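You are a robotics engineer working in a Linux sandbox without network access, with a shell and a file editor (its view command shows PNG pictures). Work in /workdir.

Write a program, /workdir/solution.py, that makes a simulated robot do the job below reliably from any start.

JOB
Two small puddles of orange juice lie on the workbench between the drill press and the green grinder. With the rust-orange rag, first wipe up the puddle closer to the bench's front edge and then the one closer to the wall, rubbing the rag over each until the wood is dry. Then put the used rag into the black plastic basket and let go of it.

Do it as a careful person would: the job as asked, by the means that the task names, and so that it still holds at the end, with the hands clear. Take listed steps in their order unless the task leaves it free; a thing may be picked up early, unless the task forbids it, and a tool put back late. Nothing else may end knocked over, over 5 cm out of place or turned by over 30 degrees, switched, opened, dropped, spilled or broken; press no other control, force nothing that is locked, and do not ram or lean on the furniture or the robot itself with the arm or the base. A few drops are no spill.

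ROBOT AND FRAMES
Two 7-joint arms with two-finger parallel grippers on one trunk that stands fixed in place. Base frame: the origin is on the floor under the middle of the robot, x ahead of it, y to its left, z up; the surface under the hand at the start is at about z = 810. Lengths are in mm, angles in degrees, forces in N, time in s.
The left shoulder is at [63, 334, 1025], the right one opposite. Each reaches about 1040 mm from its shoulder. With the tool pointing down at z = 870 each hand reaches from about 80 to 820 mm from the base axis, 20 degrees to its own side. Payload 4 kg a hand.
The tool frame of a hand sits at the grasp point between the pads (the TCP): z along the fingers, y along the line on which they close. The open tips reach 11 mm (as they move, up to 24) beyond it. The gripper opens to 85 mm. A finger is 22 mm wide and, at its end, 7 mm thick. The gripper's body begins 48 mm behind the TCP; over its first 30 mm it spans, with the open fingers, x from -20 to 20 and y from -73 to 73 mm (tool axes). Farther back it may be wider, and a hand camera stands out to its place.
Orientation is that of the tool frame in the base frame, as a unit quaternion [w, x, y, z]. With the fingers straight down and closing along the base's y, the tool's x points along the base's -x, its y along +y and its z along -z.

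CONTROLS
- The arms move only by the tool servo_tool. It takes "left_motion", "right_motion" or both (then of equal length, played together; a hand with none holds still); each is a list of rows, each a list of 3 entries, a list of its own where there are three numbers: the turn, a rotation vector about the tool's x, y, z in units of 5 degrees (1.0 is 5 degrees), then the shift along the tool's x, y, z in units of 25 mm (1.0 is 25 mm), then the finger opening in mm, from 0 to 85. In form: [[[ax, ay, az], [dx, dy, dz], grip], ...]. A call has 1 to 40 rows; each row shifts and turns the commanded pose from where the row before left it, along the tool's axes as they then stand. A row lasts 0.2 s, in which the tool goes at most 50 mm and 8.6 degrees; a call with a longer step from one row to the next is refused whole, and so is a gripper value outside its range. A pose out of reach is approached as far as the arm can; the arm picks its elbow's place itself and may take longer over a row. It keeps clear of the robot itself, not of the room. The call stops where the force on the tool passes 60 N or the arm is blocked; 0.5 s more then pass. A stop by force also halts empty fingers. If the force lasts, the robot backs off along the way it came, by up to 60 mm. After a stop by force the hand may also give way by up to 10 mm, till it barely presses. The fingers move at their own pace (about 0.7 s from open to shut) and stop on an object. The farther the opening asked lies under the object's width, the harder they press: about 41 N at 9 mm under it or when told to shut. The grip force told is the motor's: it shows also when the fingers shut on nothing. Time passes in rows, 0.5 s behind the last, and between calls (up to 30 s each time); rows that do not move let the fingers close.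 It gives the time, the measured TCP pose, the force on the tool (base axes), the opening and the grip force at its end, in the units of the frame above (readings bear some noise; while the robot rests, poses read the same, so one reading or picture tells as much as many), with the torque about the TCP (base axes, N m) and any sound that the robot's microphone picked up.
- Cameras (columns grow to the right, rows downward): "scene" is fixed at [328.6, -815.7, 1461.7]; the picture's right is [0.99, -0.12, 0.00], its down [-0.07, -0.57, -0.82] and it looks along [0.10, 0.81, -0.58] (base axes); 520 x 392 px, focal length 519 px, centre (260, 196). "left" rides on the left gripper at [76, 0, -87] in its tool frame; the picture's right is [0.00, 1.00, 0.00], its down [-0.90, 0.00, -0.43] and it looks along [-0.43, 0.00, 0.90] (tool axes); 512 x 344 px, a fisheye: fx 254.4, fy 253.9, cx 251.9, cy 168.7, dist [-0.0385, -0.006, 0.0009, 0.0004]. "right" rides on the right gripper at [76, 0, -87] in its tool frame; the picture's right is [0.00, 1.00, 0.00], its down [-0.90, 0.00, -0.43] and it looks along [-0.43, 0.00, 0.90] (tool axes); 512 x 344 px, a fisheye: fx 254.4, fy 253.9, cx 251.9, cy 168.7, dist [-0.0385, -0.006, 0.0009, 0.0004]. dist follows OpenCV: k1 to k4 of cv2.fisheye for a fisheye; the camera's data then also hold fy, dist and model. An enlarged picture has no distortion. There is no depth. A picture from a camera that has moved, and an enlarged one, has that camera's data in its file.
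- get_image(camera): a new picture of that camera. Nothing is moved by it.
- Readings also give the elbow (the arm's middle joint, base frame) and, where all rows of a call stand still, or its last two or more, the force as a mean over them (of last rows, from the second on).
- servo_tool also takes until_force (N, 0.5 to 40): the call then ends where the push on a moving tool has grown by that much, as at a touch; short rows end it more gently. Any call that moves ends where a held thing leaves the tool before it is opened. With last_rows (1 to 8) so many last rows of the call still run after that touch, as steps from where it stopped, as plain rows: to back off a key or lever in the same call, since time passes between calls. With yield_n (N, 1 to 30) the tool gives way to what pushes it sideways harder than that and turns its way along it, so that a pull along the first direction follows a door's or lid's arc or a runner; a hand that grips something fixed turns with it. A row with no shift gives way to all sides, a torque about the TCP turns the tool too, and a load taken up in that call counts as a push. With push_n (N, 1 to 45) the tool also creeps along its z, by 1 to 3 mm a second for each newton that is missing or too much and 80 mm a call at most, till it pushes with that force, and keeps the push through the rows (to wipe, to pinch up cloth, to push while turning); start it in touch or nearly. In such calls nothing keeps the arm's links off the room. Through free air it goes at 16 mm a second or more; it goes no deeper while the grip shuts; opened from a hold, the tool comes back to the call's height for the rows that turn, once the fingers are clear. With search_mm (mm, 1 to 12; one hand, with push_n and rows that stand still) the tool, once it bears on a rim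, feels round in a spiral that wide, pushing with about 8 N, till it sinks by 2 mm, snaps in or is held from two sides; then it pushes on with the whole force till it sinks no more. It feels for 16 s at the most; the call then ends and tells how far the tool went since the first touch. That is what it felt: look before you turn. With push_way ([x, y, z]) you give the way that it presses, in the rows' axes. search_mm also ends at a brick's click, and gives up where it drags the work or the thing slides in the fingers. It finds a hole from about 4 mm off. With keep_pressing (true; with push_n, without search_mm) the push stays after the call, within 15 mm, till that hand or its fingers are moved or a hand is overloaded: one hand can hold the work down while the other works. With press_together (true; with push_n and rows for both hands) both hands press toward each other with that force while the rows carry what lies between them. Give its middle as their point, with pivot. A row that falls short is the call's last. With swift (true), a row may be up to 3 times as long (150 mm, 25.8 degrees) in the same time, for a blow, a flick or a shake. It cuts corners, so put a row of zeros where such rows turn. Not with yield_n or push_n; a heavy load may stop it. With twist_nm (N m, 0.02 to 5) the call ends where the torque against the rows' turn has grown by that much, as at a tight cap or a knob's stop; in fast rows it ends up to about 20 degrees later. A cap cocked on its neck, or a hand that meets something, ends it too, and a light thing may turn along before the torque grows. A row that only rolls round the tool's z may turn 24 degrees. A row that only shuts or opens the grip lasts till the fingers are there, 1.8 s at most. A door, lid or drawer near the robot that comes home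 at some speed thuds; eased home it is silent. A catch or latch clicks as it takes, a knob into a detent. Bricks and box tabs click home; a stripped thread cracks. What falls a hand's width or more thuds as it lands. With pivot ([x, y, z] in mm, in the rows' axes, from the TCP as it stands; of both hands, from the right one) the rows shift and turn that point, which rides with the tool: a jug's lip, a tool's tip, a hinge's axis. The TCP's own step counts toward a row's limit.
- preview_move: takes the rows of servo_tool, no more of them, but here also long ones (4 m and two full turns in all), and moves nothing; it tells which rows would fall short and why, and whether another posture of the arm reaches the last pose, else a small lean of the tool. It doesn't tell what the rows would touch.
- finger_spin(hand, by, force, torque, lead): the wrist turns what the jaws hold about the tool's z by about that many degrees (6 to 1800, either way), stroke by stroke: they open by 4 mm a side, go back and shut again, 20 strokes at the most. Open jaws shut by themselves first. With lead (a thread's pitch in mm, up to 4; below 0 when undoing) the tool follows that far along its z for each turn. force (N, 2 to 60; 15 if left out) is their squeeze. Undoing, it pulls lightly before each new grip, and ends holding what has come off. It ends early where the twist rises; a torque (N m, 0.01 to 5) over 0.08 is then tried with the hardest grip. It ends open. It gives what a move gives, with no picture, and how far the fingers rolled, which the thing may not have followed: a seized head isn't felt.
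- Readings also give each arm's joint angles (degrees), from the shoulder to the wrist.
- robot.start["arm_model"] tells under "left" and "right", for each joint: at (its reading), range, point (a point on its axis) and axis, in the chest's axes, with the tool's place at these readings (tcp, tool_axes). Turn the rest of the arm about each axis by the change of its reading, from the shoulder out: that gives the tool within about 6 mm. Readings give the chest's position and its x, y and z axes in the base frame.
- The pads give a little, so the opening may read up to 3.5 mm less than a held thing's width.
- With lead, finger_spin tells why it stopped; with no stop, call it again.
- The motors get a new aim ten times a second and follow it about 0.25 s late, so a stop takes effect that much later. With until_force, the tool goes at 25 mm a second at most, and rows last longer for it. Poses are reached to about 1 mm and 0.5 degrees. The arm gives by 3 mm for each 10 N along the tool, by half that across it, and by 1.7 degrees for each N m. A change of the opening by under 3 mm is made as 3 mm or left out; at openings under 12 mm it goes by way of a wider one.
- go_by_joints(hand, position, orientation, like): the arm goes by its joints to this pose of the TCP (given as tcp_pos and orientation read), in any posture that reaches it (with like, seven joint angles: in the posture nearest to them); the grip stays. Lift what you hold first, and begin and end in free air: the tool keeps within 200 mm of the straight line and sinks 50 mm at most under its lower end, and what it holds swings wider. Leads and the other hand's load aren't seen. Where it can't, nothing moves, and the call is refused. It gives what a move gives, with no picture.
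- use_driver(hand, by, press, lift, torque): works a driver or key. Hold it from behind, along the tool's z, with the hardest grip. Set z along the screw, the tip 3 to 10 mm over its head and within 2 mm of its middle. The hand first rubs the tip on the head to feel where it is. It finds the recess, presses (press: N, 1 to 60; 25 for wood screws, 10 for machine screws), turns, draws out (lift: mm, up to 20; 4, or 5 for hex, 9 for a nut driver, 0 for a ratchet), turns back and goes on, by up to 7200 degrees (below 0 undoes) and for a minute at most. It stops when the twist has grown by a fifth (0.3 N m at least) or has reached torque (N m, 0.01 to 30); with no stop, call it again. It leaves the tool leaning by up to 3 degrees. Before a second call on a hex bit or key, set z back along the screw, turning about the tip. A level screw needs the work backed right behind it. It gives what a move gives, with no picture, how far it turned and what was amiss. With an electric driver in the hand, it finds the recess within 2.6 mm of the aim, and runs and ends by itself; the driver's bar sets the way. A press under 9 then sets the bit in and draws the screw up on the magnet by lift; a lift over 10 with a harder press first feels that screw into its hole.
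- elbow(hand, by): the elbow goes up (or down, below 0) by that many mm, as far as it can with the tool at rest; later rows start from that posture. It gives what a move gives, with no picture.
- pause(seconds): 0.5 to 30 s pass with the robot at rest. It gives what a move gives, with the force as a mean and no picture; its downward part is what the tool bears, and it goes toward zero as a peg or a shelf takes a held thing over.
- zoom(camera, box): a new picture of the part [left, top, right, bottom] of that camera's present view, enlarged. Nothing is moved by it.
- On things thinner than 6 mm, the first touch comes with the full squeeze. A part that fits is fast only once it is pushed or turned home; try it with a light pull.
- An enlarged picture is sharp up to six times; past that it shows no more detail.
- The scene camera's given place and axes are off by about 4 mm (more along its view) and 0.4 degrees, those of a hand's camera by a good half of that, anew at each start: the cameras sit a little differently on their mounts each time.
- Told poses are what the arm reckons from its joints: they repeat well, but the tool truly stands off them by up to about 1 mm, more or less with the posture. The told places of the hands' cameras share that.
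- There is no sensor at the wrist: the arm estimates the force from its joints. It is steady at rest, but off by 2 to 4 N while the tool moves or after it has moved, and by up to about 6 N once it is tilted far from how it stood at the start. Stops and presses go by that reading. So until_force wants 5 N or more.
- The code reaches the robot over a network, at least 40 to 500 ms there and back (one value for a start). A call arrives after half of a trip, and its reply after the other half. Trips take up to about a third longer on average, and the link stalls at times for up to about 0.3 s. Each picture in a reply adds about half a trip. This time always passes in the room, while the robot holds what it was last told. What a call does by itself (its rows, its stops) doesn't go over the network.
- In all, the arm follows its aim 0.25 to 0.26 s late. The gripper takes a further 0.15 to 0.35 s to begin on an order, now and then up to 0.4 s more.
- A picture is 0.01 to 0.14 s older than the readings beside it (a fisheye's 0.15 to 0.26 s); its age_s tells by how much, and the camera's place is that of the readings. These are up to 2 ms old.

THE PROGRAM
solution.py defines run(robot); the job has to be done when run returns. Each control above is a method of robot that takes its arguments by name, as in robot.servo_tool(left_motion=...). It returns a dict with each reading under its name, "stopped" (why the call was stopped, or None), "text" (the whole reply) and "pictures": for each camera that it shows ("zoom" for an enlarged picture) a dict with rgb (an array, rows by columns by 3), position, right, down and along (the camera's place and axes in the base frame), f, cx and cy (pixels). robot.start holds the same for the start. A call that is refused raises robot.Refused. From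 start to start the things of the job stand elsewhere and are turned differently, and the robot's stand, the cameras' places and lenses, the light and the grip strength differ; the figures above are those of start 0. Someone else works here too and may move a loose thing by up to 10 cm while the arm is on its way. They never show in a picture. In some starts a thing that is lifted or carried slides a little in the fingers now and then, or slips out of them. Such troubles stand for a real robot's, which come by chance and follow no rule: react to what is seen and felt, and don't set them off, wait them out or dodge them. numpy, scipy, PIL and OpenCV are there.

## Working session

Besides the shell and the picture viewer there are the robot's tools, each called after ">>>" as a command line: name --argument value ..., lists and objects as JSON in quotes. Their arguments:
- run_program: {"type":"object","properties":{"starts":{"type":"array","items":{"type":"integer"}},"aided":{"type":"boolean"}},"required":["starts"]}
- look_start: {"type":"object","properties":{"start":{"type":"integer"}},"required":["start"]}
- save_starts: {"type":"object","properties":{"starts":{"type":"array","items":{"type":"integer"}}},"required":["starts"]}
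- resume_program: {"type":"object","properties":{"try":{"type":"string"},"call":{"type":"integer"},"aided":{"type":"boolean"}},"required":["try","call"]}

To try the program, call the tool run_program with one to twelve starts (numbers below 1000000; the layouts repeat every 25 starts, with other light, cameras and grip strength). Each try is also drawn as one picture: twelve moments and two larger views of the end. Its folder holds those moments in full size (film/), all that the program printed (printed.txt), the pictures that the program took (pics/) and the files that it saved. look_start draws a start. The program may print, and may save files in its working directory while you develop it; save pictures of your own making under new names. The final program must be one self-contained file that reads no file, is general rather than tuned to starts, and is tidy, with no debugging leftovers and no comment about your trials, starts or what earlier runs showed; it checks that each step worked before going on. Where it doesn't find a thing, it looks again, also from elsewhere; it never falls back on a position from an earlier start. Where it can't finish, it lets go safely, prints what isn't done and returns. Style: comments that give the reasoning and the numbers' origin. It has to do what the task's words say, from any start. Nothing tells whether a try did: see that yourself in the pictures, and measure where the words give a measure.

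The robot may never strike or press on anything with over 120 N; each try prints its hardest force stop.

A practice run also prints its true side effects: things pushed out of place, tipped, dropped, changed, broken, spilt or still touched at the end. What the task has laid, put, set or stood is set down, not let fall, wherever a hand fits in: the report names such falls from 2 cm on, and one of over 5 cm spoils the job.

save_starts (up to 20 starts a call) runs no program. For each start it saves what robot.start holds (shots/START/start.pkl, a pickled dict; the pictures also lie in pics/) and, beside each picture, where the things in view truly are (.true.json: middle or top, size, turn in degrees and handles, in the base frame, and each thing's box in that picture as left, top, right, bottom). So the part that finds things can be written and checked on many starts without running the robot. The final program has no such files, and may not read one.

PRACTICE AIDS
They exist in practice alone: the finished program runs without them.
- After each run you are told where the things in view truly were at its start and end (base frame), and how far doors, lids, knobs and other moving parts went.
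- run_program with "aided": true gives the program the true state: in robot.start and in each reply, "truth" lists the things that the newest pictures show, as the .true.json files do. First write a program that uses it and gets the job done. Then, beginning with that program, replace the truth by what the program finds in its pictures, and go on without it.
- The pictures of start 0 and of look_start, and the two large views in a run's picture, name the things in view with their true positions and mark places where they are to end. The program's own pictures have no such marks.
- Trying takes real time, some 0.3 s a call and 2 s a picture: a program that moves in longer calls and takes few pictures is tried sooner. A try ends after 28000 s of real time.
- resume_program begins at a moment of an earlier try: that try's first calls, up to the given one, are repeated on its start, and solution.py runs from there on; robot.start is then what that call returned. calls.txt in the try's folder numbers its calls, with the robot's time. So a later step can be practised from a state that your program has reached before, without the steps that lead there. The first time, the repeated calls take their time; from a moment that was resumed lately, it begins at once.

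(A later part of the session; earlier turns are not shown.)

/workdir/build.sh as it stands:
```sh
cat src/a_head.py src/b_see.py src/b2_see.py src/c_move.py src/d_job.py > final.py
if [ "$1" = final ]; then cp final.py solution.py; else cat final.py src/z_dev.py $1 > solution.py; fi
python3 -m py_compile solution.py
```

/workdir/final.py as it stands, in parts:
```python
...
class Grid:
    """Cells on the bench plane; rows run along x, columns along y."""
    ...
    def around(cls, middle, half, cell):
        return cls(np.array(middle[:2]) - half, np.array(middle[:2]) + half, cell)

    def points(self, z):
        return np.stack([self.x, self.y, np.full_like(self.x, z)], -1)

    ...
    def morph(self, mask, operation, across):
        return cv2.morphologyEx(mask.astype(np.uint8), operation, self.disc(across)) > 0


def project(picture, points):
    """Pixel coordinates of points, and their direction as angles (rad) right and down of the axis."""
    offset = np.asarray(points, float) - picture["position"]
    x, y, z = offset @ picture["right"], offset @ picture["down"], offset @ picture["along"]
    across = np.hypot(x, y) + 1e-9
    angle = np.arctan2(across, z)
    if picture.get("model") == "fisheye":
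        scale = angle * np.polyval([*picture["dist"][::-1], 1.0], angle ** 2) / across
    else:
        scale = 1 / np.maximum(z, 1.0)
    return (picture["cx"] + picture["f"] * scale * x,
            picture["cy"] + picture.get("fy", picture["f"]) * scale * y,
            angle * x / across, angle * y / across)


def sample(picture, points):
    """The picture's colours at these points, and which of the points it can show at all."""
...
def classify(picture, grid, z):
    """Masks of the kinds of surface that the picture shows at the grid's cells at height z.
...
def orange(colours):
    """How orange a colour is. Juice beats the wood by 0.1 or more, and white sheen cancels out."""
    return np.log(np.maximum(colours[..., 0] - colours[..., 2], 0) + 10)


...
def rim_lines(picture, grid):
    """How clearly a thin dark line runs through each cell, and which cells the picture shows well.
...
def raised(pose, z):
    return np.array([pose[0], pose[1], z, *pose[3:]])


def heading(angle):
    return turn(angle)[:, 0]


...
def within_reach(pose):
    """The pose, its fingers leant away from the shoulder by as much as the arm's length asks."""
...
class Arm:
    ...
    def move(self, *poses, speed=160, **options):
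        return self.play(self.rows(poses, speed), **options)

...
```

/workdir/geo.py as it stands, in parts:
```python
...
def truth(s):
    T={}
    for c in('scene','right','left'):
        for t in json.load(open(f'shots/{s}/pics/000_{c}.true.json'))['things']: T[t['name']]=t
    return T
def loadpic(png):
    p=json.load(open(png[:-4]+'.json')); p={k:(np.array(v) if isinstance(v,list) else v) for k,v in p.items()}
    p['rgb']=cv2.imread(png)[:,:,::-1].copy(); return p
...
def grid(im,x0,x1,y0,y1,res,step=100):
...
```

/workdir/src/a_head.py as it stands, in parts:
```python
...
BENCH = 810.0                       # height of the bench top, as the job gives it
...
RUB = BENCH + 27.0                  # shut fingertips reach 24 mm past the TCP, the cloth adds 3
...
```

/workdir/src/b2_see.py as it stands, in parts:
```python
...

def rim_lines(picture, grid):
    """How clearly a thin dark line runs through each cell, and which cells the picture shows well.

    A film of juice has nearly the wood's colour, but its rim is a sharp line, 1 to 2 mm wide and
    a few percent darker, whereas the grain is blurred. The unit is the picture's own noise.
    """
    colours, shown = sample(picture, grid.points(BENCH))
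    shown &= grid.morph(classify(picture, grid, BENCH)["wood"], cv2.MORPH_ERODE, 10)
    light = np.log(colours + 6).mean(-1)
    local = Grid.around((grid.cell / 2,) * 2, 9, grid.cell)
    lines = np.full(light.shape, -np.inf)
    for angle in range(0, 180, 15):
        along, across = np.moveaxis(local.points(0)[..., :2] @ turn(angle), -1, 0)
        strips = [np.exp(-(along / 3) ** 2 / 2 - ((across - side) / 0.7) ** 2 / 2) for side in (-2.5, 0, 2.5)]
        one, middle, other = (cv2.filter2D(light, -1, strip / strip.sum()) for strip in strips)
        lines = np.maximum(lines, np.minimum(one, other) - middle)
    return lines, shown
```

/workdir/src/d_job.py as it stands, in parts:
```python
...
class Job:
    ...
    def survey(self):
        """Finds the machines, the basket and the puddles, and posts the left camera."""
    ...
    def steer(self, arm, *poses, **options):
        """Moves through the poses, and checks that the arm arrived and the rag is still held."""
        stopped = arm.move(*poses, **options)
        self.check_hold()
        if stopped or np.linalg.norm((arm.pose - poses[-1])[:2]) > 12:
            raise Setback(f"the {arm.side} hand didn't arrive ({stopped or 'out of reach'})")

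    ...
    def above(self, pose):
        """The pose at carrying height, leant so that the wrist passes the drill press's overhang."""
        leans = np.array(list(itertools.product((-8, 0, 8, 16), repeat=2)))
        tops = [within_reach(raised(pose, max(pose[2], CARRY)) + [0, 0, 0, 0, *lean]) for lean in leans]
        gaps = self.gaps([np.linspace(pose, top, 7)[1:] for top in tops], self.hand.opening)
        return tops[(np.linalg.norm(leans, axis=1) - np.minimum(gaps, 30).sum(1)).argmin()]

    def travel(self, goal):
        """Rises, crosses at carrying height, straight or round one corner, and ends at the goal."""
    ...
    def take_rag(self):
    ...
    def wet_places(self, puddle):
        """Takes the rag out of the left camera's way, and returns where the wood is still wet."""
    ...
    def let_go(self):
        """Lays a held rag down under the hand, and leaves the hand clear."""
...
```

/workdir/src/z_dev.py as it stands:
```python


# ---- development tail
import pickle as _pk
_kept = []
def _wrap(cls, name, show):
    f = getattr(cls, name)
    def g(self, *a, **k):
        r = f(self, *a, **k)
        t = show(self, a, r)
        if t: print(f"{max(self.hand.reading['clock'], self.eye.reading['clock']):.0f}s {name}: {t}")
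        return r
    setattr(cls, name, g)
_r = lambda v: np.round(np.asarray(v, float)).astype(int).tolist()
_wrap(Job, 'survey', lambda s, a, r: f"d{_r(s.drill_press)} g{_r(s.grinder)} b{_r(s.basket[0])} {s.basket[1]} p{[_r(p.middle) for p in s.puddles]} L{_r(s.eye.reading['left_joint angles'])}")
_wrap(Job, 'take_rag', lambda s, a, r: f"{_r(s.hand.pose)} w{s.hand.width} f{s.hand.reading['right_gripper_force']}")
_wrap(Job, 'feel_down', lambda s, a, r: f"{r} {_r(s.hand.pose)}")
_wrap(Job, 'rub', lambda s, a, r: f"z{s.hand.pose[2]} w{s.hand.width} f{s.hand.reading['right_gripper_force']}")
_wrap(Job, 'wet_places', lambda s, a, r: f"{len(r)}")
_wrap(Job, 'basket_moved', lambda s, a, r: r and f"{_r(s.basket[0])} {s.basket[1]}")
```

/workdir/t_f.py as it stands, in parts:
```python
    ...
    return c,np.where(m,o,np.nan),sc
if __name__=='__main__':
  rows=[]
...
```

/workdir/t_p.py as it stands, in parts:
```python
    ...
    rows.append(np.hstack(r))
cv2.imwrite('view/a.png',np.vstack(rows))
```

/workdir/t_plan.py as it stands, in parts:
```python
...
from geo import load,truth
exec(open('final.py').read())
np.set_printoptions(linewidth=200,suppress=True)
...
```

>>> run_program --starts '[12,18]'

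```text
start 12: the program ran to its end; ended at 130 s after 74 calls; force stops 0; side effects: none; picture: runs/009_start12/film.png
truly, at the start (base frame, mm): shop rag middle [820.0, -52.0, 811.0], its own corners [[921.0, -101.0, 811.0], [919.0, -101.0, 813.0], [721.0, -96.0, 812.0], [721.0, -99.0, 811.0]], 52% lying open; plastic basket middle [401.0, -112.0, 855.0], turned -108.0 degrees; drill press guard middle [506.0, 230.0, 1300.0], turned to 85.0 degrees (shut 0.0, open 85.0); wire wheel middle [540.0, -325.0, 970.0], turned to 0.0 degrees (shut 0.0, open 360.0); drill press chuck middle [640.0, 230.0, 1207.0], turned to 0.0 degrees (shut 0.0, open 360.0); drill press quill middle [640.0, 230.0, 1307.0], slid to -0.0 (shut 0.0, open 70.0); aluminium spacer middle [430.0, 240.0, 820.0], turned -90.0 degrees; bench grinder switch middle [450.0, -460.0, 853.0], turned to -0.0 degrees (shut 0.0, open 50.0); drill press feed lever middle [690.0, 126.0, 1370.0], turned to -0.0 degrees (shut 0.0, open 120.0); pine cleat middle [430.0, 350.0, 820.0], turned -90.0 degrees
truly, at the end (base frame, mm): shop rag middle [395.0, -115.0, 829.0], its own corners [[365.0, -116.0, 815.0], [362.0, -119.0, 816.0], [390.0, -35.0, 815.0], [393.0, -35.0, 815.0]], 18% lying open; plastic basket middle [401.0, -112.0, 855.0], turned -109.0 degrees; drill press guard middle [506.0, 230.0, 1300.0], turned to 85.0 degrees (shut 0.0, open 85.0); wire wheel middle [540.0, -325.0, 970.0], turned to 0.0 degrees (shut 0.0, open 360.0); drill press chuck middle [640.0, 230.0, 1207.0], turned to 0.0 degrees (shut 0.0, open 360.0); drill press quill middle [640.0, 230.0, 1307.0], slid to -0.0 (shut 0.0, open 70.0); aluminium spacer middle [430.0, 240.0, 820.0], turned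 -90.0 degrees; pine cleat middle [430.0, 350.0, 820.0], turned -90.0 degrees; bench grinder switch middle [450.0, -460.0, 853.0], turned to -0.0 degrees (shut 0.0, open 50.0); angle bracket middle [746.0, -250.0, 835.0], turned -90.0 degrees
truly, parts that move: drill press guard turns from 0 (shut) to 85 (open) degrees: 85 at the start, 85 to 85 on the way, 85 at the end; wire wheel turns from 0 (shut) to 360 (open) degrees: 0 at the start, 0 to 0 on the way, 0 at the end; drill press chuck turns from 0 (shut) to 360 (open) degrees: 0 at the start, 0 to 0 on the way, 0 at the end; drill press quill slides from 0 (shut) to 70 (open) mm: -0 at the start, -0 to -0 on the way, -0 at the end; bench grinder switch turns from 0 (shut) to 50 (open) degrees: -0 at the start, -0 to -0 on the way, -0 at the end; drill press feed lever turns from 0 (shut) to 120 (open) degrees: -0 at the start, -0 to -0 on the way, -0 at the end
9s survey: d[552, 132] g[567, -292] b[402, -114] 72 p[[421, 64], [601, -44]] L[-59, -29, -16, 111, -41, 95, -99]
26s feel_down: True [803, -50, 832, 15, 20, 5]
34s take_rag: [749, -64, 977, 15, 18, 5] w6.5 f12.0
44s feel_down: True [455, 93, 839, -75, 0, 0]
52s rub: z837.1 w2.9 f44.6
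55s wet_places: 0
64s feel_down: True [457, 93, 840, 0, 0, 0]
71s rub: z837.0 w2.9 f43.9
74s wet_places: 0
83s feel_down: True [610, -89, 841, 0, 0, 0]
90s rub: z835.9 w2.9 f44.3
93s wet_places: 0
103s feel_down: True [609, -1, 837, -90, 0, 0]
110s rub: z836.5 w2.9 f44.0
113s wet_places: 0
124s feel_down: False [400, -114, 854, -110, 0, 0]
Both puddles are wiped up and the rag is in the basket.

start 18: the program ran to its end; ended at 125 s after 74 calls; force stops 0; side effects: none; picture: runs/009_start18/film.png
truly, at the start (base frame, mm): shop rag middle [770.0, 48.0, 811.0], its own corners [[871.0, -1.0, 811.0], [869.0, -1.0, 813.0], [671.0, 4.0, 812.0], [671.0, 1.0, 811.0]], 52% lying open; plastic basket middle [338.0, -267.0, 855.0], turned 63.0 degrees; wire wheel middle [490.0, -225.0, 970.0], turned to 0.0 degrees (shut 0.0, open 360.0); drill press chuck middle [590.0, 330.0, 1207.0], turned to 0.0 degrees (shut 0.0, open 360.0); bench grinder switch middle [400.0, -360.0, 853.0], turned to -0.0 degrees (shut 0.0, open 50.0); drill press feed lever middle [640.0, 226.0, 1370.0], turned to -0.0 degrees (shut 0.0, open 120.0); aluminium spacer middle [380.0, 340.0, 820.0], turned -90.0 degrees; buffing wheel middle [490.0, -535.0, 970.0], turned to 0.0 degrees (shut 0.0, open 360.0); angle bracket middle [712.0, -150.0, 835.0], turned -90.0 degrees; pine cleat middle [380.0, 450.0, 820.0], turned -90.0 degrees
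truly, at the end (base frame, mm): shop rag middle [334.0, -278.0, 826.0], its own corners [[330.0, -247.0, 820.0], [332.0, -271.0, 815.0], [349.0, -358.0, 815.0], [355.0, -355.0, 815.0]], 19% lying open; plastic basket middle [338.0, -267.0, 855.0], turned 63.0 degrees; wire wheel middle [490.0, -225.0, 970.0], turned to 0.0 degrees (shut 0.0, open 360.0); drill press guard middle [456.0, 330.0, 1300.0], turned to 85.0 degrees (shut 0.0, open 85.0); bench grinder switch middle [400.0, -360.0, 853.0], turned to -0.0 degrees (shut 0.0, open 50.0); buffing wheel middle [490.0, -535.0, 970.0], turned to 0.0 degrees (shut 0.0, open 360.0); drill press chuck middle [590.0, 330.0, 1207.0], turned to 0.0 degrees (shut 0.0, open 360.0); drill press quill middle [590.0, 330.0, 1307.0], slid to -0.0 (shut 0.0, open 70.0); aluminium spacer middle [380.0, 340.0, 820.0], turned -90.0 degrees; pine cleat middle [380.0, 450.0, 820.0], turned -90.0 degrees; brass door knob middle [310.0, -640.0, 857.0], turned 0.0 degrees
truly, parts that move: wire wheel turns from 0 (shut) to 360 (open) degrees: 0 at the start, 0 to 0 on the way, 0 at the end; drill press chuck turns from 0 (shut) to 360 (open) degrees: 0 at the start, 0 to 0 on the way, 0 at the end; bench grinder switch turns from 0 (shut) to 50 (open) degrees: -0 at the start, -0 to -0 on the way, -0 at the end; drill press feed lever turns from 0 (shut) to 120 (open) degrees: -0 at the start, -0 to -0 on the way, -0 at the end; buffing wheel turns from 0 (shut) to 360 (open) degrees: 0 at the start, 0 to 0 on the way, 0 at the end; drill press guard turns from 0 (shut) to 85 (open) degrees: 85 at the start, 85 to 85 on the way, 85 at the end; drill press quill slides from 0 (shut) to 70 (open) mm: -0 at the start, -0 to -0 on the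 way, -0 at the end
10s survey: d[504, 228] g[517, -197] b[334, -266] 62 p[[367, 171], [546, 56]] L[-93, -24, -14, 110, -34, 112, -66]
26s feel_down: True [749, 54, 832, 30, 17, 10]
32s take_rag: [700, 24, 977, 30, 17, 10] w3.1 f27.5
42s feel_down: True [345, 133, 840, 30, 0, 0]
48s rub: z837.4 w3.1 f27.7
51s wet_places: 0
60s feel_down: True [402, 142, 840, 105, 0, 0]
67s rub: z838.4 w3.1 f28.1
70s wet_places: 0
79s feel_down: True [581, 27, 840, 105, 0, 0]
86s rub: z837.4 w3.1 f28.1
89s wet_places: 0
98s feel_down: True [524, 16, 840, 30, 0, 0]
104s rub: z837.9 w3.1 f27.9
107s wet_places: 0
119s feel_down: False [326, -276, 854, 62, 0, 0]
Both puddles are wiped up and the rag is in the basket.
```

View /workdir/runs/009_start12/film.png

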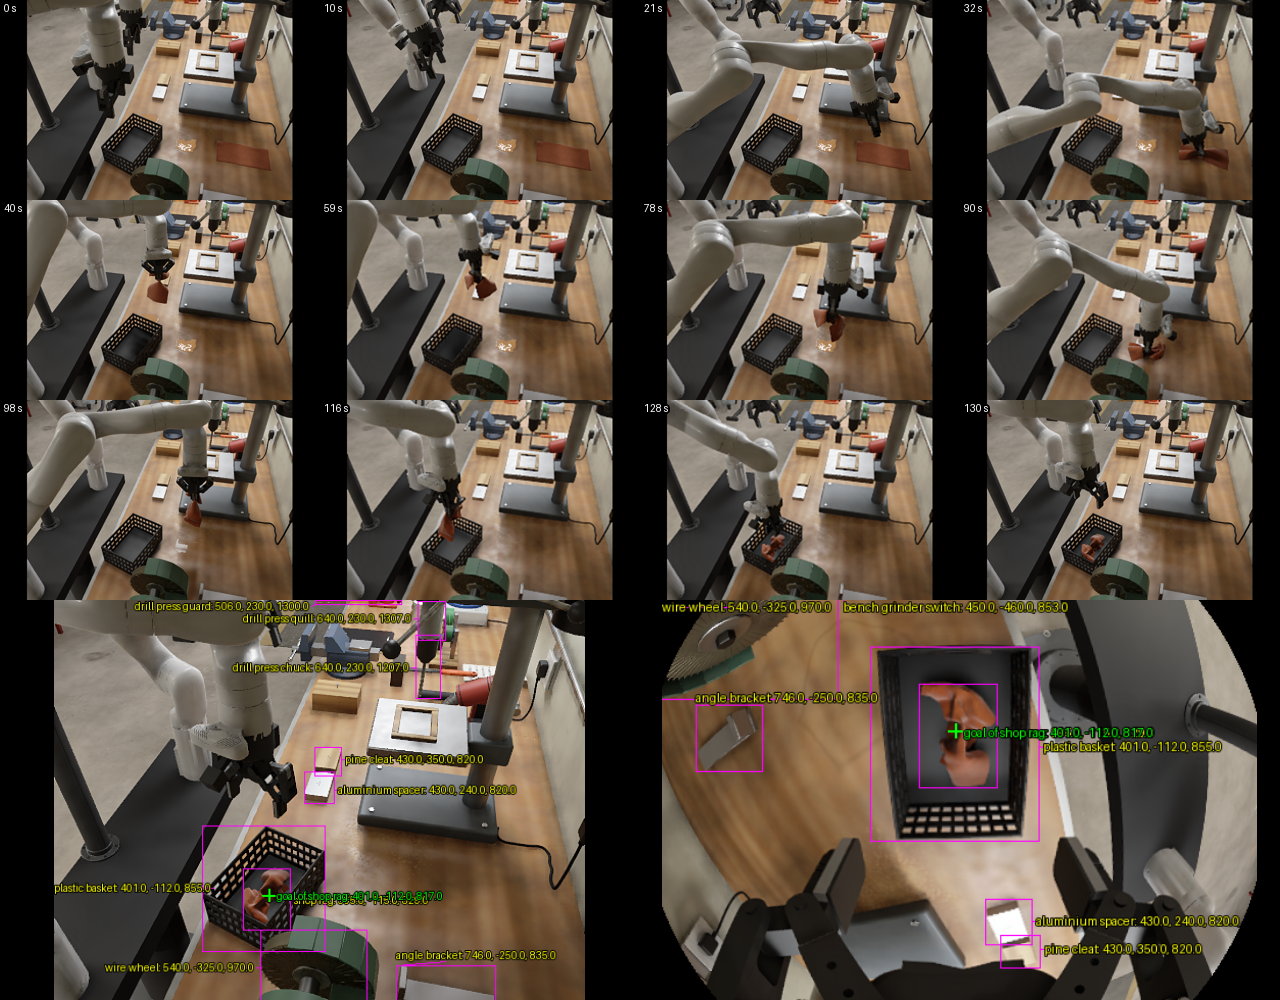

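```bash
cd /workdir; ls runs/009_start12/pics/*.png | xargs -n1 basename | tr '\n' ' '; cat > t_w.py <<'E'
import sys,glob,json
exec(open('final.py').read())
from geo import loadpic,truth
def offset(s): return np.round((np.array(truth(s%25)['shop rag']['centre'][:2])-(770,-52))/50)*50
def zooms(run):
    s=int(run.split('start')[1]); o=offset(s); out=[]; last=None
    for f in sorted(glob.glob(f'runs/{run}/pics/*.png')):
        p=loadpic(f); k=f[:-4].split('_')[-1]
        if k!='zoom':
            if k=='left': left=p['position']
            continue
        if np.linalg.norm(p['position']-left)>5: continue
        p['camera']='left'
        ray=(p['rgb'].shape[1]/2-p['cx'])/p['f']*p['right']+(p['rgb'].shape[0]/2-p['cy'])/p['f']*p['down']+p['along']; mid=p['position']+ray*(810-p['position'][2])/ray[2]
        i=int(np.argmin([np.linalg.norm(q-mid[:2]) for q in (o+(368,70),o+(548,-47))]))
        out.append((i,f.split('/')[-1][:3],p,[o+(368,70),o+(548,-47)][i]))
    return sorted(out,key=lambda t:t[:2])
if __name__=='__main__':
  rows=[]
  for run in sys.argv[1:]:
    cols=[]
    for i,n,p,c0 in zooms(run):
        g=Grid.around(c0,70,0.5); c,sh=sample(p,g.points(810)); L=np.log(c+6).mean(-1)
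        hp=cv2.GaussianBlur(L,(0,0),1.5)-cv2.GaussianBlur(L,(0,0),12)
        lines,sh=rim_lines(p,g)
        F=lambda a:np.repeat(np.clip(np.nan_to_num(a),0,255)[...,None],3,-1)
        im=np.vstack([x[::-1,::-1] for x in (c[...,::-1],F(128+hp*3000),F(lines*sh*255/0.02))]).astype(np.uint8).copy()
        cv2.putText(im,f'{run} {n}',(3,14),0,.5,(0,255,255),1); cols.append(im)
    rows.append(np.hstack(cols))
  W=max(r.shape[1] for r in rows)
  cv2.imwrite('view/a.png',np.vstack([np.pad(r,((0,0),(0,W-r.shape[1]),(0,0))) for r in rows]))
E
python3 t_w.py 009_start12 009_start18
```

```text
000_left.png 000_right.png 000_scene.png 004_right.png 005_left.png 006_scene.png 007_zoom.png 008_zoom.png 009_zoom.png 010_zoom.png 012_right.png 013_left.png 014_scene.png 017_right.png 018_left.png 019_scene.png 021_right.png 022_left.png 023_scene.png 030_left.png 031_scene.png 037_left.png 038_zoom.png 041_left.png 042_scene.png 048_left.png 049_zoom.png 052_left.png 053_scene.png 059_left.png 060_zoom.png 063_left.png 064_scene.png 070_left.png 071_zoom.png 074_left.png 075_scene.png 077_left.png 078_scene.png 085_right.png 086_left.png 087_scene.png 
```

View /workdir/view/a.png

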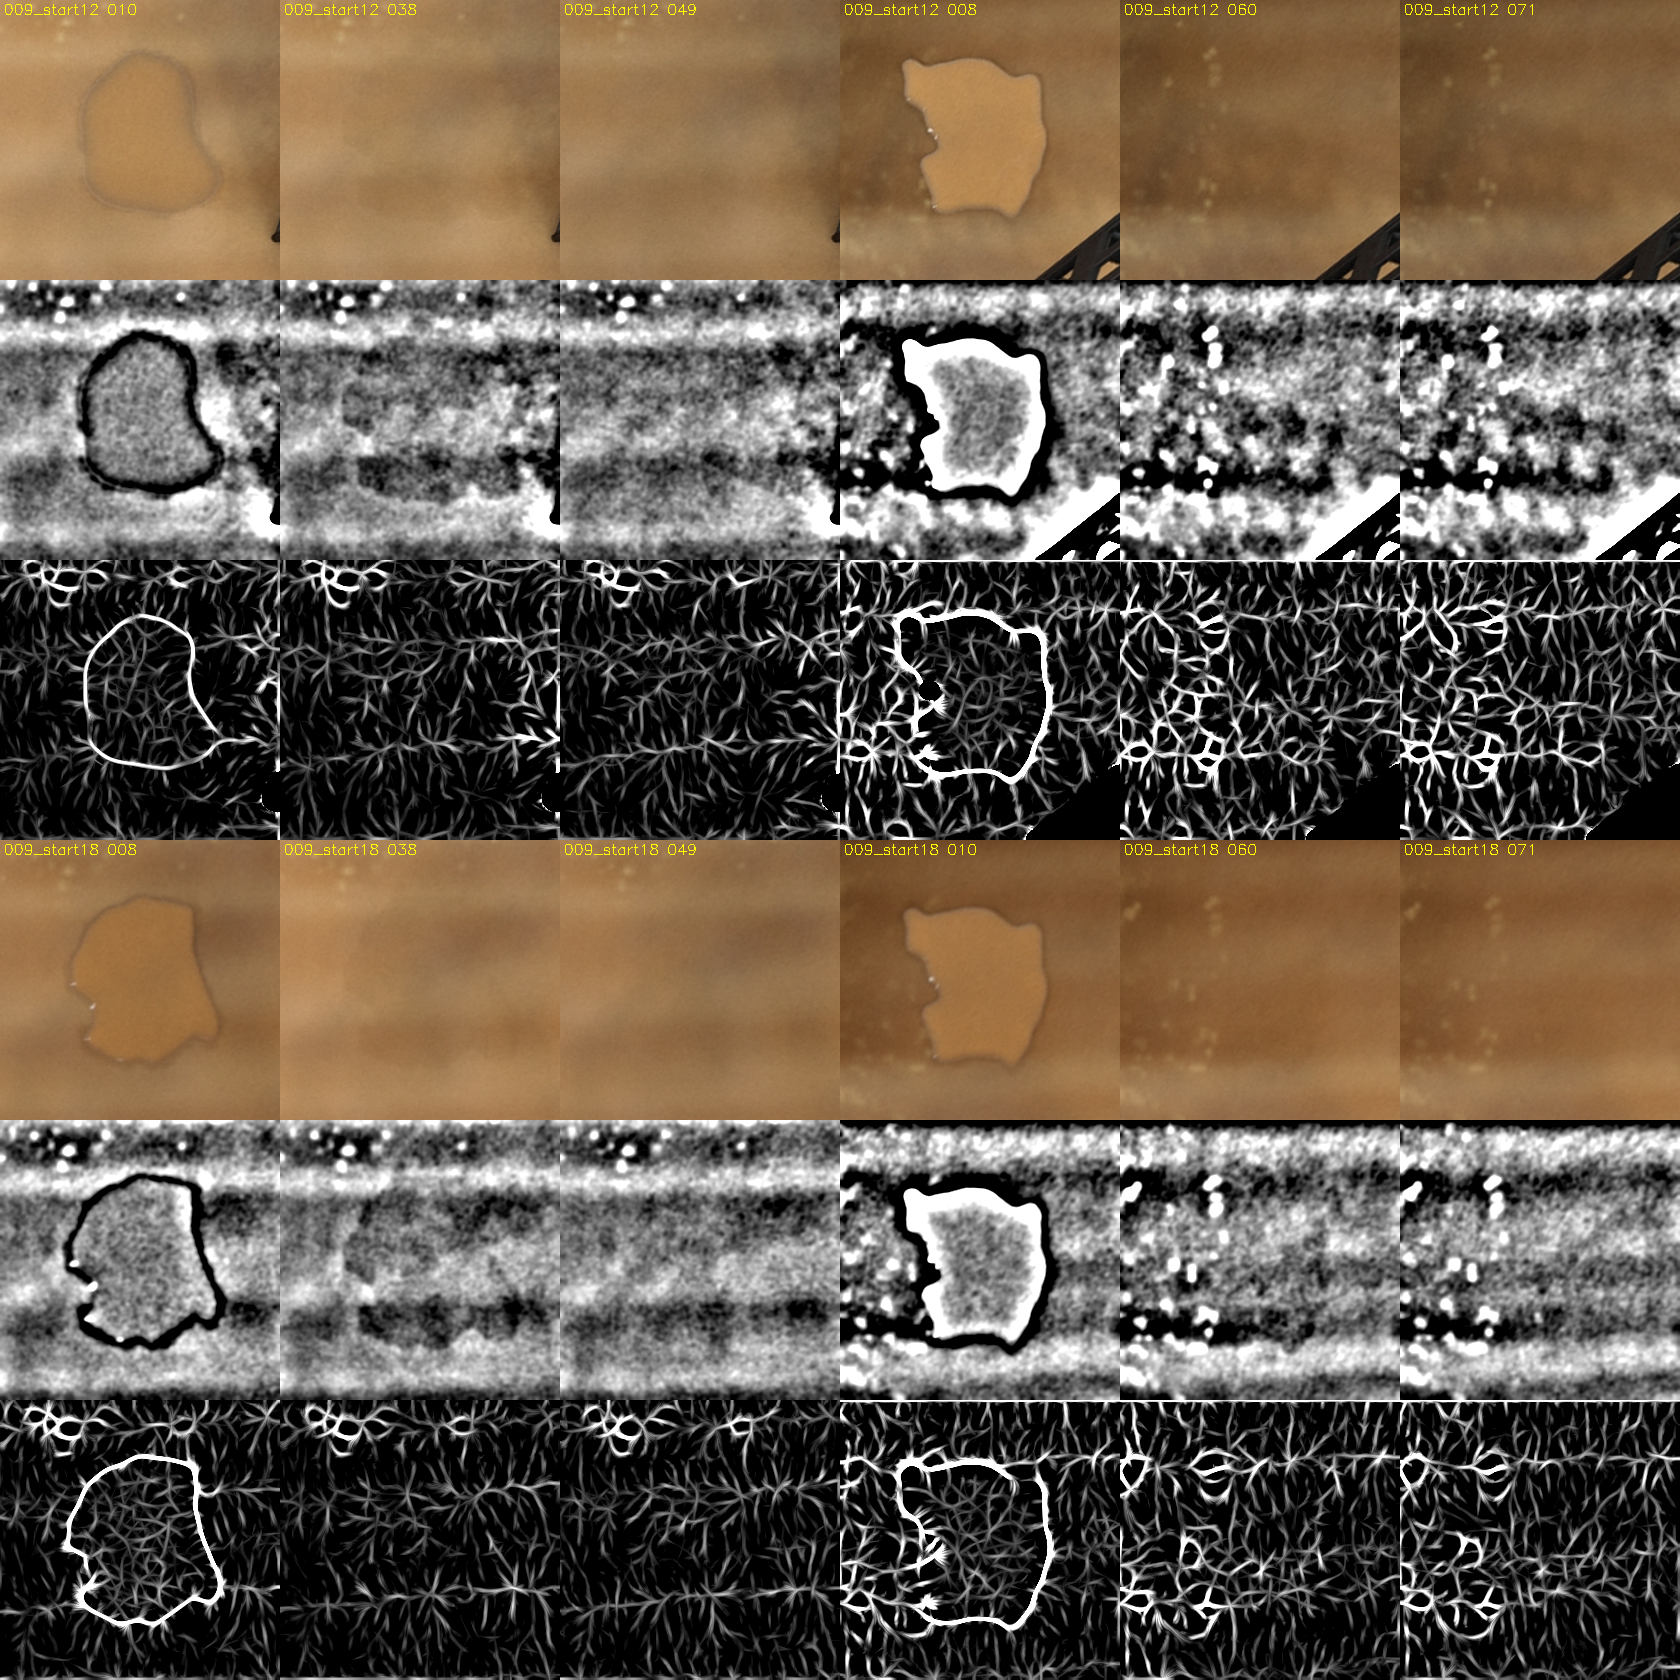

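```bash
cd /workdir; cat > e7.py <<'E'

def run(robot):
    j = Job(robot); j.survey(); j.take_rag()
    for p, way in zip(j.puddles, (160, 20)):
        for off in (75, 52, 30, 8):
            yaw = way - 90
            c = p.middle + off * heading(way)
            land = within_reach([*c, RUB, yaw, 0, 0])
            j.travel(j.above(land)); j.steer(j.hand, raised(land, land[2] + 30)); j.hand.move(raised(land, land[2] - 15), speed=25, until_force=6)
            h = j.hand.pose; d = np.pad(35 * heading(yaw), (0, 4))
            j.steer(j.hand, h + d, h - d, h, speed=90, push_n=8, push_way=j.hand.down)
            j.wet_places(p)
    j.let_go()
E
sh build.sh e7.py
```

```text
(no output)
```

>>> run_program --starts '[3,20]'

```text
start 3: the program ran to its end; ended at 152 s after 83 calls; force stops 0; side effects: none; picture: runs/010_start3/film.png
truly, at the start (base frame, mm): shop rag middle [870.0, -52.0, 811.0], its own corners [[971.0, -101.0, 811.0], [969.0, -101.0, 813.0], [771.0, -96.0, 812.0], [771.0, -99.0, 811.0]], 52% lying open; plastic basket middle [427.0, -208.0, 855.0], turned 126.0 degrees; drill press chuck middle [690.0, 230.0, 1207.0], turned to 0.0 degrees (shut 0.0, open 360.0); wire wheel middle [590.0, -325.0, 970.0], turned to 0.0 degrees (shut 0.0, open 360.0); drill press quill middle [690.0, 230.0, 1307.0], slid to -0.0 (shut 0.0, open 70.0); aluminium spacer middle [480.0, 240.0, 820.0], turned -90.0 degrees; pine cleat middle [480.0, 350.0, 820.0], turned -90.0 degrees; drill press feed lever middle [740.0, 126.0, 1370.0], turned to -0.0 degrees (shut 0.0, open 120.0); bench grinder switch middle [500.0, -460.0, 853.0], turned to -0.0 degrees (shut 0.0, open 50.0)
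truly, at the end (base frame, mm): shop rag middle [632.0, -163.0, 822.0], its own corners [[629.0, -170.0, 811.0], [616.0, -175.0, 811.0], [618.0, -111.0, 811.0], [605.0, -110.0, 811.0]], 19% lying open; plastic basket middle [427.0, -208.0, 855.0], turned 126.0 degrees; wire wheel middle [590.0, -325.0, 970.0], turned to 0.0 degrees (shut 0.0, open 360.0); drill press guard middle [556.0, 230.0, 1300.0], turned to 85.0 degrees (shut 0.0, open 85.0); angle bracket middle [868.0, -250.0, 835.0], turned -90.0 degrees; drill press chuck middle [690.0, 230.0, 1207.0], turned to 0.0 degrees (shut 0.0, open 360.0); drill press quill middle [690.0, 230.0, 1307.0], slid to -0.0 (shut 0.0, open 70.0); aluminium spacer middle [480.0, 240.0, 820.0], turned -90.0 degrees; pine cleat middle [480.0, 350.0, 820.0], turned -90.0 degrees; drill press plug middle [1027.0, 30.0, 980.0], turned -90.0 degrees
truly, parts that move: drill press chuck turns from 0 (shut) to 360 (open) degrees: 0 at the start, 0 to 0 on the way, 0 at the end; wire wheel turns from 0 (shut) to 360 (open) degrees: 0 at the start, 0 to 0 on the way, 0 at the end; drill press quill slides from 0 (shut) to 70 (open) mm: -0 at the start, -0 to -0 on the way, -0 at the end; drill press feed lever turns from 0 (shut) to 120 (open) degrees: -0 at the start, -0 to -0 on the way, -0 at the end; bench grinder switch turns from 0 (shut) to 50 (open) degrees: -0 at the start, -0 to -0 on the way, -0 at the end; drill press guard turns from 0 (shut) to 85 (open) degrees: 85 at the start, 85 to 85 on the way, 85 at the end
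10s survey: d[604, 132] g[619, -293] b[430, -212] 126 p[[474, 69], [653, -48]] L[-14, -19, 0, 108, -29, 75, -122]
26s feel_down: True [849, -51, 833, 15, 29, 8]
34s take_rag: [771, -72, 976, 15, 28, 8] w5.1 f7.3
48s wet_places: 0
61s wet_places: 0
73s wet_places: 0
85s wet_places: 0
101s wet_places: 0
114s wet_places: 0
126s wet_places: 0
138s wet_places: 0
148s feel_down: True [626, -157, 840, -70, 0, 0]

start 20: the program ran to its end; ended at 156 s after 83 calls; force stops 0; side effects: none; picture: runs/010_start20/film.png
truly, at the start (base frame, mm): shop rag middle [820.0, -2.0, 811.0], its own corners [[921.0, -51.0, 811.0], [919.0, -51.0, 813.0], [721.0, -46.0, 812.0], [721.0, -49.0, 811.0]], 52% lying open; plastic basket middle [400.0, -173.0, 855.0], turned 157.0 degrees; drill press chuck middle [640.0, 280.0, 1207.0], turned to 0.0 degrees (shut 0.0, open 360.0); aluminium spacer middle [430.0, 290.0, 820.0], turned -90.0 degrees; drill press quill middle [640.0, 280.0, 1307.0], slid to -0.0 (shut 0.0, open 70.0); wire wheel middle [540.0, -275.0, 970.0], turned to 0.0 degrees (shut 0.0, open 360.0); pine cleat middle [430.0, 400.0, 820.0], turned -90.0 degrees
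truly, at the end (base frame, mm): shop rag middle [600.0, -117.0, 821.0], its own corners [[596.0, -123.0, 811.0], [597.0, -142.0, 813.0], [575.0, -110.0, 811.0], [584.0, -112.0, 811.0]], 21% lying open; plastic basket middle [400.0, -173.0, 855.0], turned 157.0 degrees; wire wheel middle [540.0, -275.0, 970.0], turned to 0.0 degrees (shut 0.0, open 360.0); drill press guard middle [506.0, 280.0, 1300.0], turned to 85.0 degrees (shut 0.0, open 85.0); angle bracket middle [746.0, -200.0, 835.0], turned -90.0 degrees; drill press chuck middle [640.0, 280.0, 1207.0], turned to 0.0 degrees (shut 0.0, open 360.0); aluminium spacer middle [430.0, 290.0, 820.0], turned -90.0 degrees; pine cleat middle [430.0, 400.0, 820.0], turned -90.0 degrees; drill press plug middle [977.0, 80.0, 980.0], turned -90.0 degrees; thread tape roll middle [954.0, -70.0, 1300.0], turned -90.0 degrees; drill press feed lever middle [690.0, 176.0, 1370.0], turned to -0.0 degrees (shut 0.0, open 120.0); thread tape roll middle [971.0, -70.0, 1300.0], turned -90.0 degrees
truly, parts that move: drill press chuck turns from 0 (shut) to 360 (open) degrees: 0 at the start, 0 to 0 on the way, 0 at the end; drill press quill slides from 0 (shut) to 70 (open) mm: -0 at the start, -0 to -0 on the way, -0 at the end; wire wheel turns from 0 (shut) to 360 (open) degrees: 0 at the start, 0 to 0 on the way, 0 at the end; drill press feed lever turns from 0 (shut) to 120 (open) degrees: -0 at the start, -0 to -0 on the way, -0 at the end; drill press guard turns from 0 (shut) to 85 (open) degrees: 85 at the start, 85 to 85 on the way, 85 at the end
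10s survey: d[556, 184] g[567, -242] b[400, -176] 156 p[[424, 121], [604, 2]] L[-69, -24, -16, 110, -39, 98, -89]
29s feel_down: True [807, -3, 832, 30, 22, 12]
35s take_rag: [746, -36, 976, 30, 21, 12] w2.7 f42.7
49s wet_places: 0
61s wet_places: 0
74s wet_places: 0
86s wet_places: 0
103s wet_places: 0
116s wet_places: 0
129s wet_places: 0
142s wet_places: 0
152s feel_down: True [610, -109, 840, -70, 0, -1]
```

```bash
cd /workdir; sed -i 's/g=Grid.around(c0,70,0.5); c,sh/g=Grid.around(c0,70,0.5); c,sh/; s/cv2.putText(im,f.{run} {n}.,(3,14),0,.5,(0,255,255),1); cols.append(im)/im=cv2.resize(im,None,fx=.65,fy=.65,interpolation=cv2.INTER_AREA); cv2.putText(im,f"{run[4:]} {n}",(3,14),0,.5,(0,255,255),1); cols.append(im)/' t_w.py; python3 t_w.py 010_start3 010_start20
```

```text
(no output)
```

View /workdir/view/a.png

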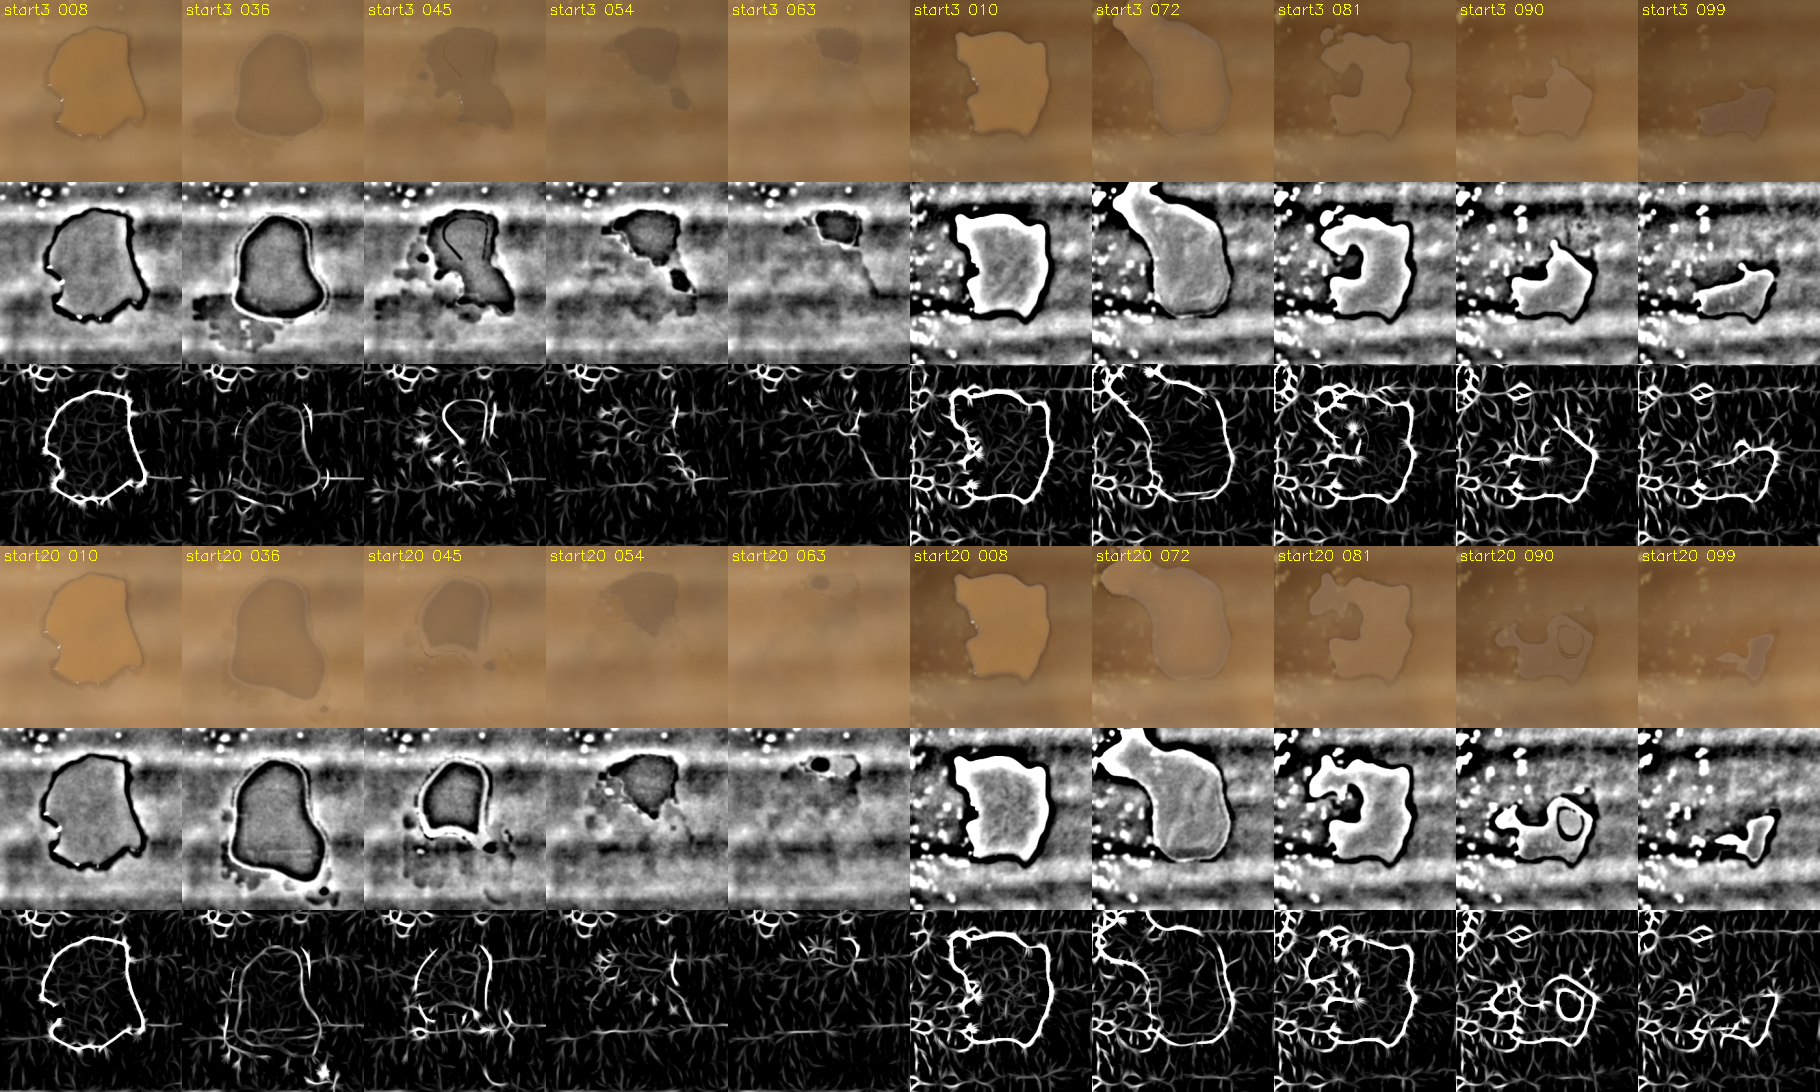

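```bash
cd /workdir; ls runs | tail -5; cat > t_w2.py <<'E'
from t_w import *
import pickle
sel=[('010_start3',('054','063','099')),('010_start20',('063','099')),('009_start12',('038','049','060','071')),('009_start18',('071',))]
cols=[]
for run,ns in sel:
    for i,n,p,c0 in zooms(run):
        if n not in ns: continue
        g=Grid.around(c0,80,0.5); c,sh=sample(p,g.points(810)); L=np.log(c+6)
        bp=lambda a,s1,s2:cv2.GaussianBlur(a,(0,0),s1/.5)-cv2.GaussianBlur(a,(0,0),s2/.5)
        F=lambda a:np.repeat(np.clip(np.nan_to_num(a),0,255)[...,None],3,-1)
        sat=L[...,0]-L[...,2]; o=orange(c); lum=L.mean(-1)
        im=np.vstack([x[::-1,::-1] for x in (c[...,::-1],F(128+bp(sat,1,15)*1500),F(128+bp(o,1,15)*1000),F(128+bp(L[...,2],1,15)*1200),F(128+bp(L[...,1]-0.5*(L[...,0]+L[...,2]),1,15)*4000))]).astype(np.uint8).copy()
        im=cv2.resize(im,None,fx=.56,fy=.56,interpolation=cv2.INTER_AREA); cv2.putText(im,f"{run[4:]} {n}",(3,14),0,.5,(0,255,255),1); cols.append(im)
cv2.imwrite('view/a.png',np.hstack(cols))
E
python3 t_w2.py
```

```text
008_start7
009_start12
009_start18
010_start20
010_start3
```

View /workdir/view/a.png

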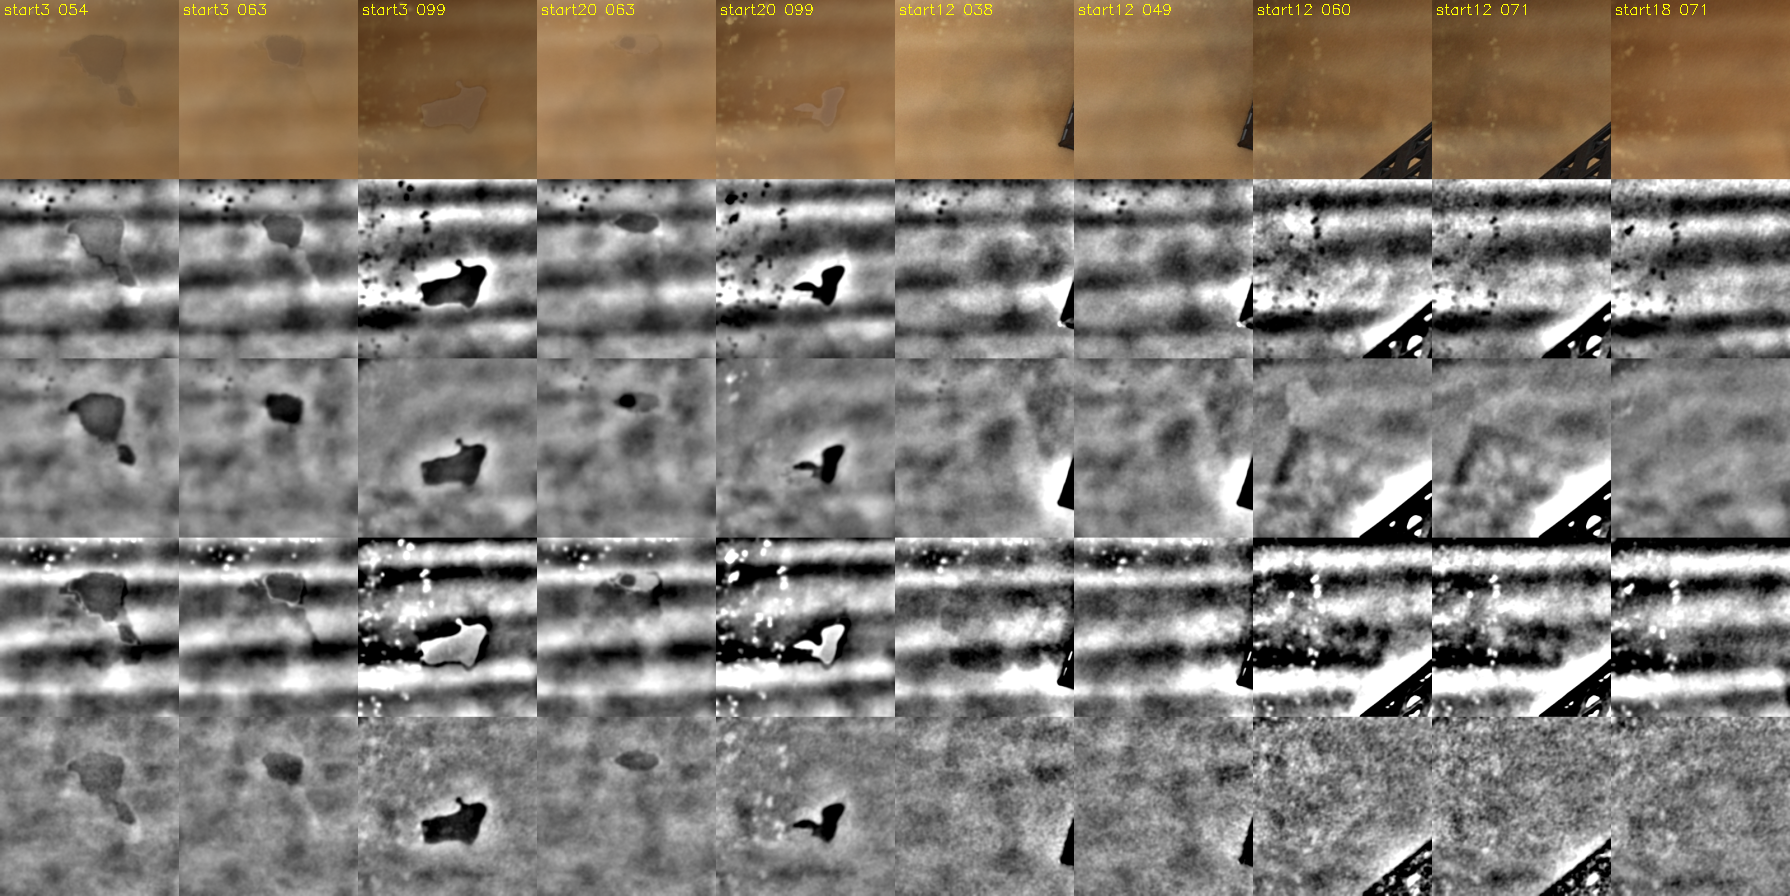

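```bash
cd /workdir; python3 - <<'E'
s=open('src/b2_see.py').read()
s=s[:s.index('def rim_lines')]+'''def tint_steps(picture, grid):
    """How sharply the tint changes at each cell (per mm), and which cells show bare, well lit wood.

    A film of juice has nearly the wood's colour, but it ends in a sharp step of the tint, whereas
    the grain and the shadows are blurred. Taking off the slope of a wider blur leaves only steps.
    """
    colours, _ = sample(picture, grid.points(BENCH))
    wood = grid.morph(classify(picture, grid, BENCH)["wood"] & (colours[..., 0] < 250), cv2.MORPH_CLOSE, 6)
    tint = orange(colours)
    detail = ndimage.gaussian_filter(tint, 1 / grid.cell) - ndimage.gaussian_filter(tint, 3 / grid.cell)
    return np.hypot(*np.gradient(detail, grid.cell)), grid.morph(wood, cv2.MORPH_ERODE, 18)
'''
open('src/b2_see.py','w').write(s)
s=open('t_w.py').read()
s=s.replace("lines,sh=rim_lines(p,g)","lines,sh=tint_steps(p,g)").replace("F(128+hp*3000)","F(128+(cv2.GaussianBlur(orange(c),(0,0),2)-cv2.GaussianBlur(orange(c),(0,0),30))*1000)").replace("Grid.around(c0,70,0.5)","Grid.around(c0,85,0.5)").replace("fx=.65,fy=.65","fx=.52,fy=.52")
open('t_w.py','w').write(s)
E
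sh build.sh; cat > t_w3.py <<'E'
from t_w import *
def stat(p,c0):
    g=Grid.around(c0,85,0.5); st,sh=tint_steps(p,g); sh&=np.hypot(g.x-c0[0],g.y-c0[1])<75
    if not sh.any(): return 'unseen'
    med=np.median(st[sh]); out=0
    for t in np.arange(0.002,0.03,0.0005):
        lab,n=ndimage.label((st>t)&sh); a=np.bincount(lab.ravel(),minlength=2)[1:].max()*.25
        if a<12: break
        out=t
    return f'{out*1000:.1f}/{med*1000:.1f}'
if __name__=='__main__':
  for run in sys.argv[1:]:
    if run=='old':
        for f in ['005_start22/pics/037','005_start22/pics/049','007_start22/pics/059','007_start22/pics/080','007_start22/pics/099']:
            p=loadpic('runs/'+f+'_zoom.png'); p['camera']='left'; print(f[-3:],stat(p,offset(22)+(368,70)),end='  ')
        print(); continue
    print(run,'  '.join(f'{n}:{stat(p,c0)}' for i,n,p,c0 in zooms(run)))
E
python3 t_w3.py old 010_start3 010_start20 009_start12 009_start18
```

```text
037 27.5/4.8  049 14.5/4.2  059 29.5/4.2  080 14.5/4.0  099 18.0/4.2  
010_start3 008:29.5/2.2  036:19.0/2.3  045:29.5/2.3  054:22.5/2.2  063:22.0/2.0  010:29.5/2.5  072:29.5/2.4  081:29.5/2.5  090:29.5/2.2  099:29.5/2.2
010_start20 010:29.5/2.5  036:22.0/2.6  045:27.0/2.5  054:23.5/2.4  063:18.0/2.2  008:29.5/2.8  072:29.5/2.8  081:29.5/2.9  090:29.5/2.7  099:29.5/2.5
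009_start12 010:29.5/4.0  038:16.0/3.8  049:17.0/4.0  008:29.5/4.9  060:12.0/4.6  071:11.5/4.7
009_start18 008:29.5/3.6  038:8.0/3.0  049:9.5/3.2  010:29.5/3.8  060:14.5/3.2  071:12.5/3.2
```

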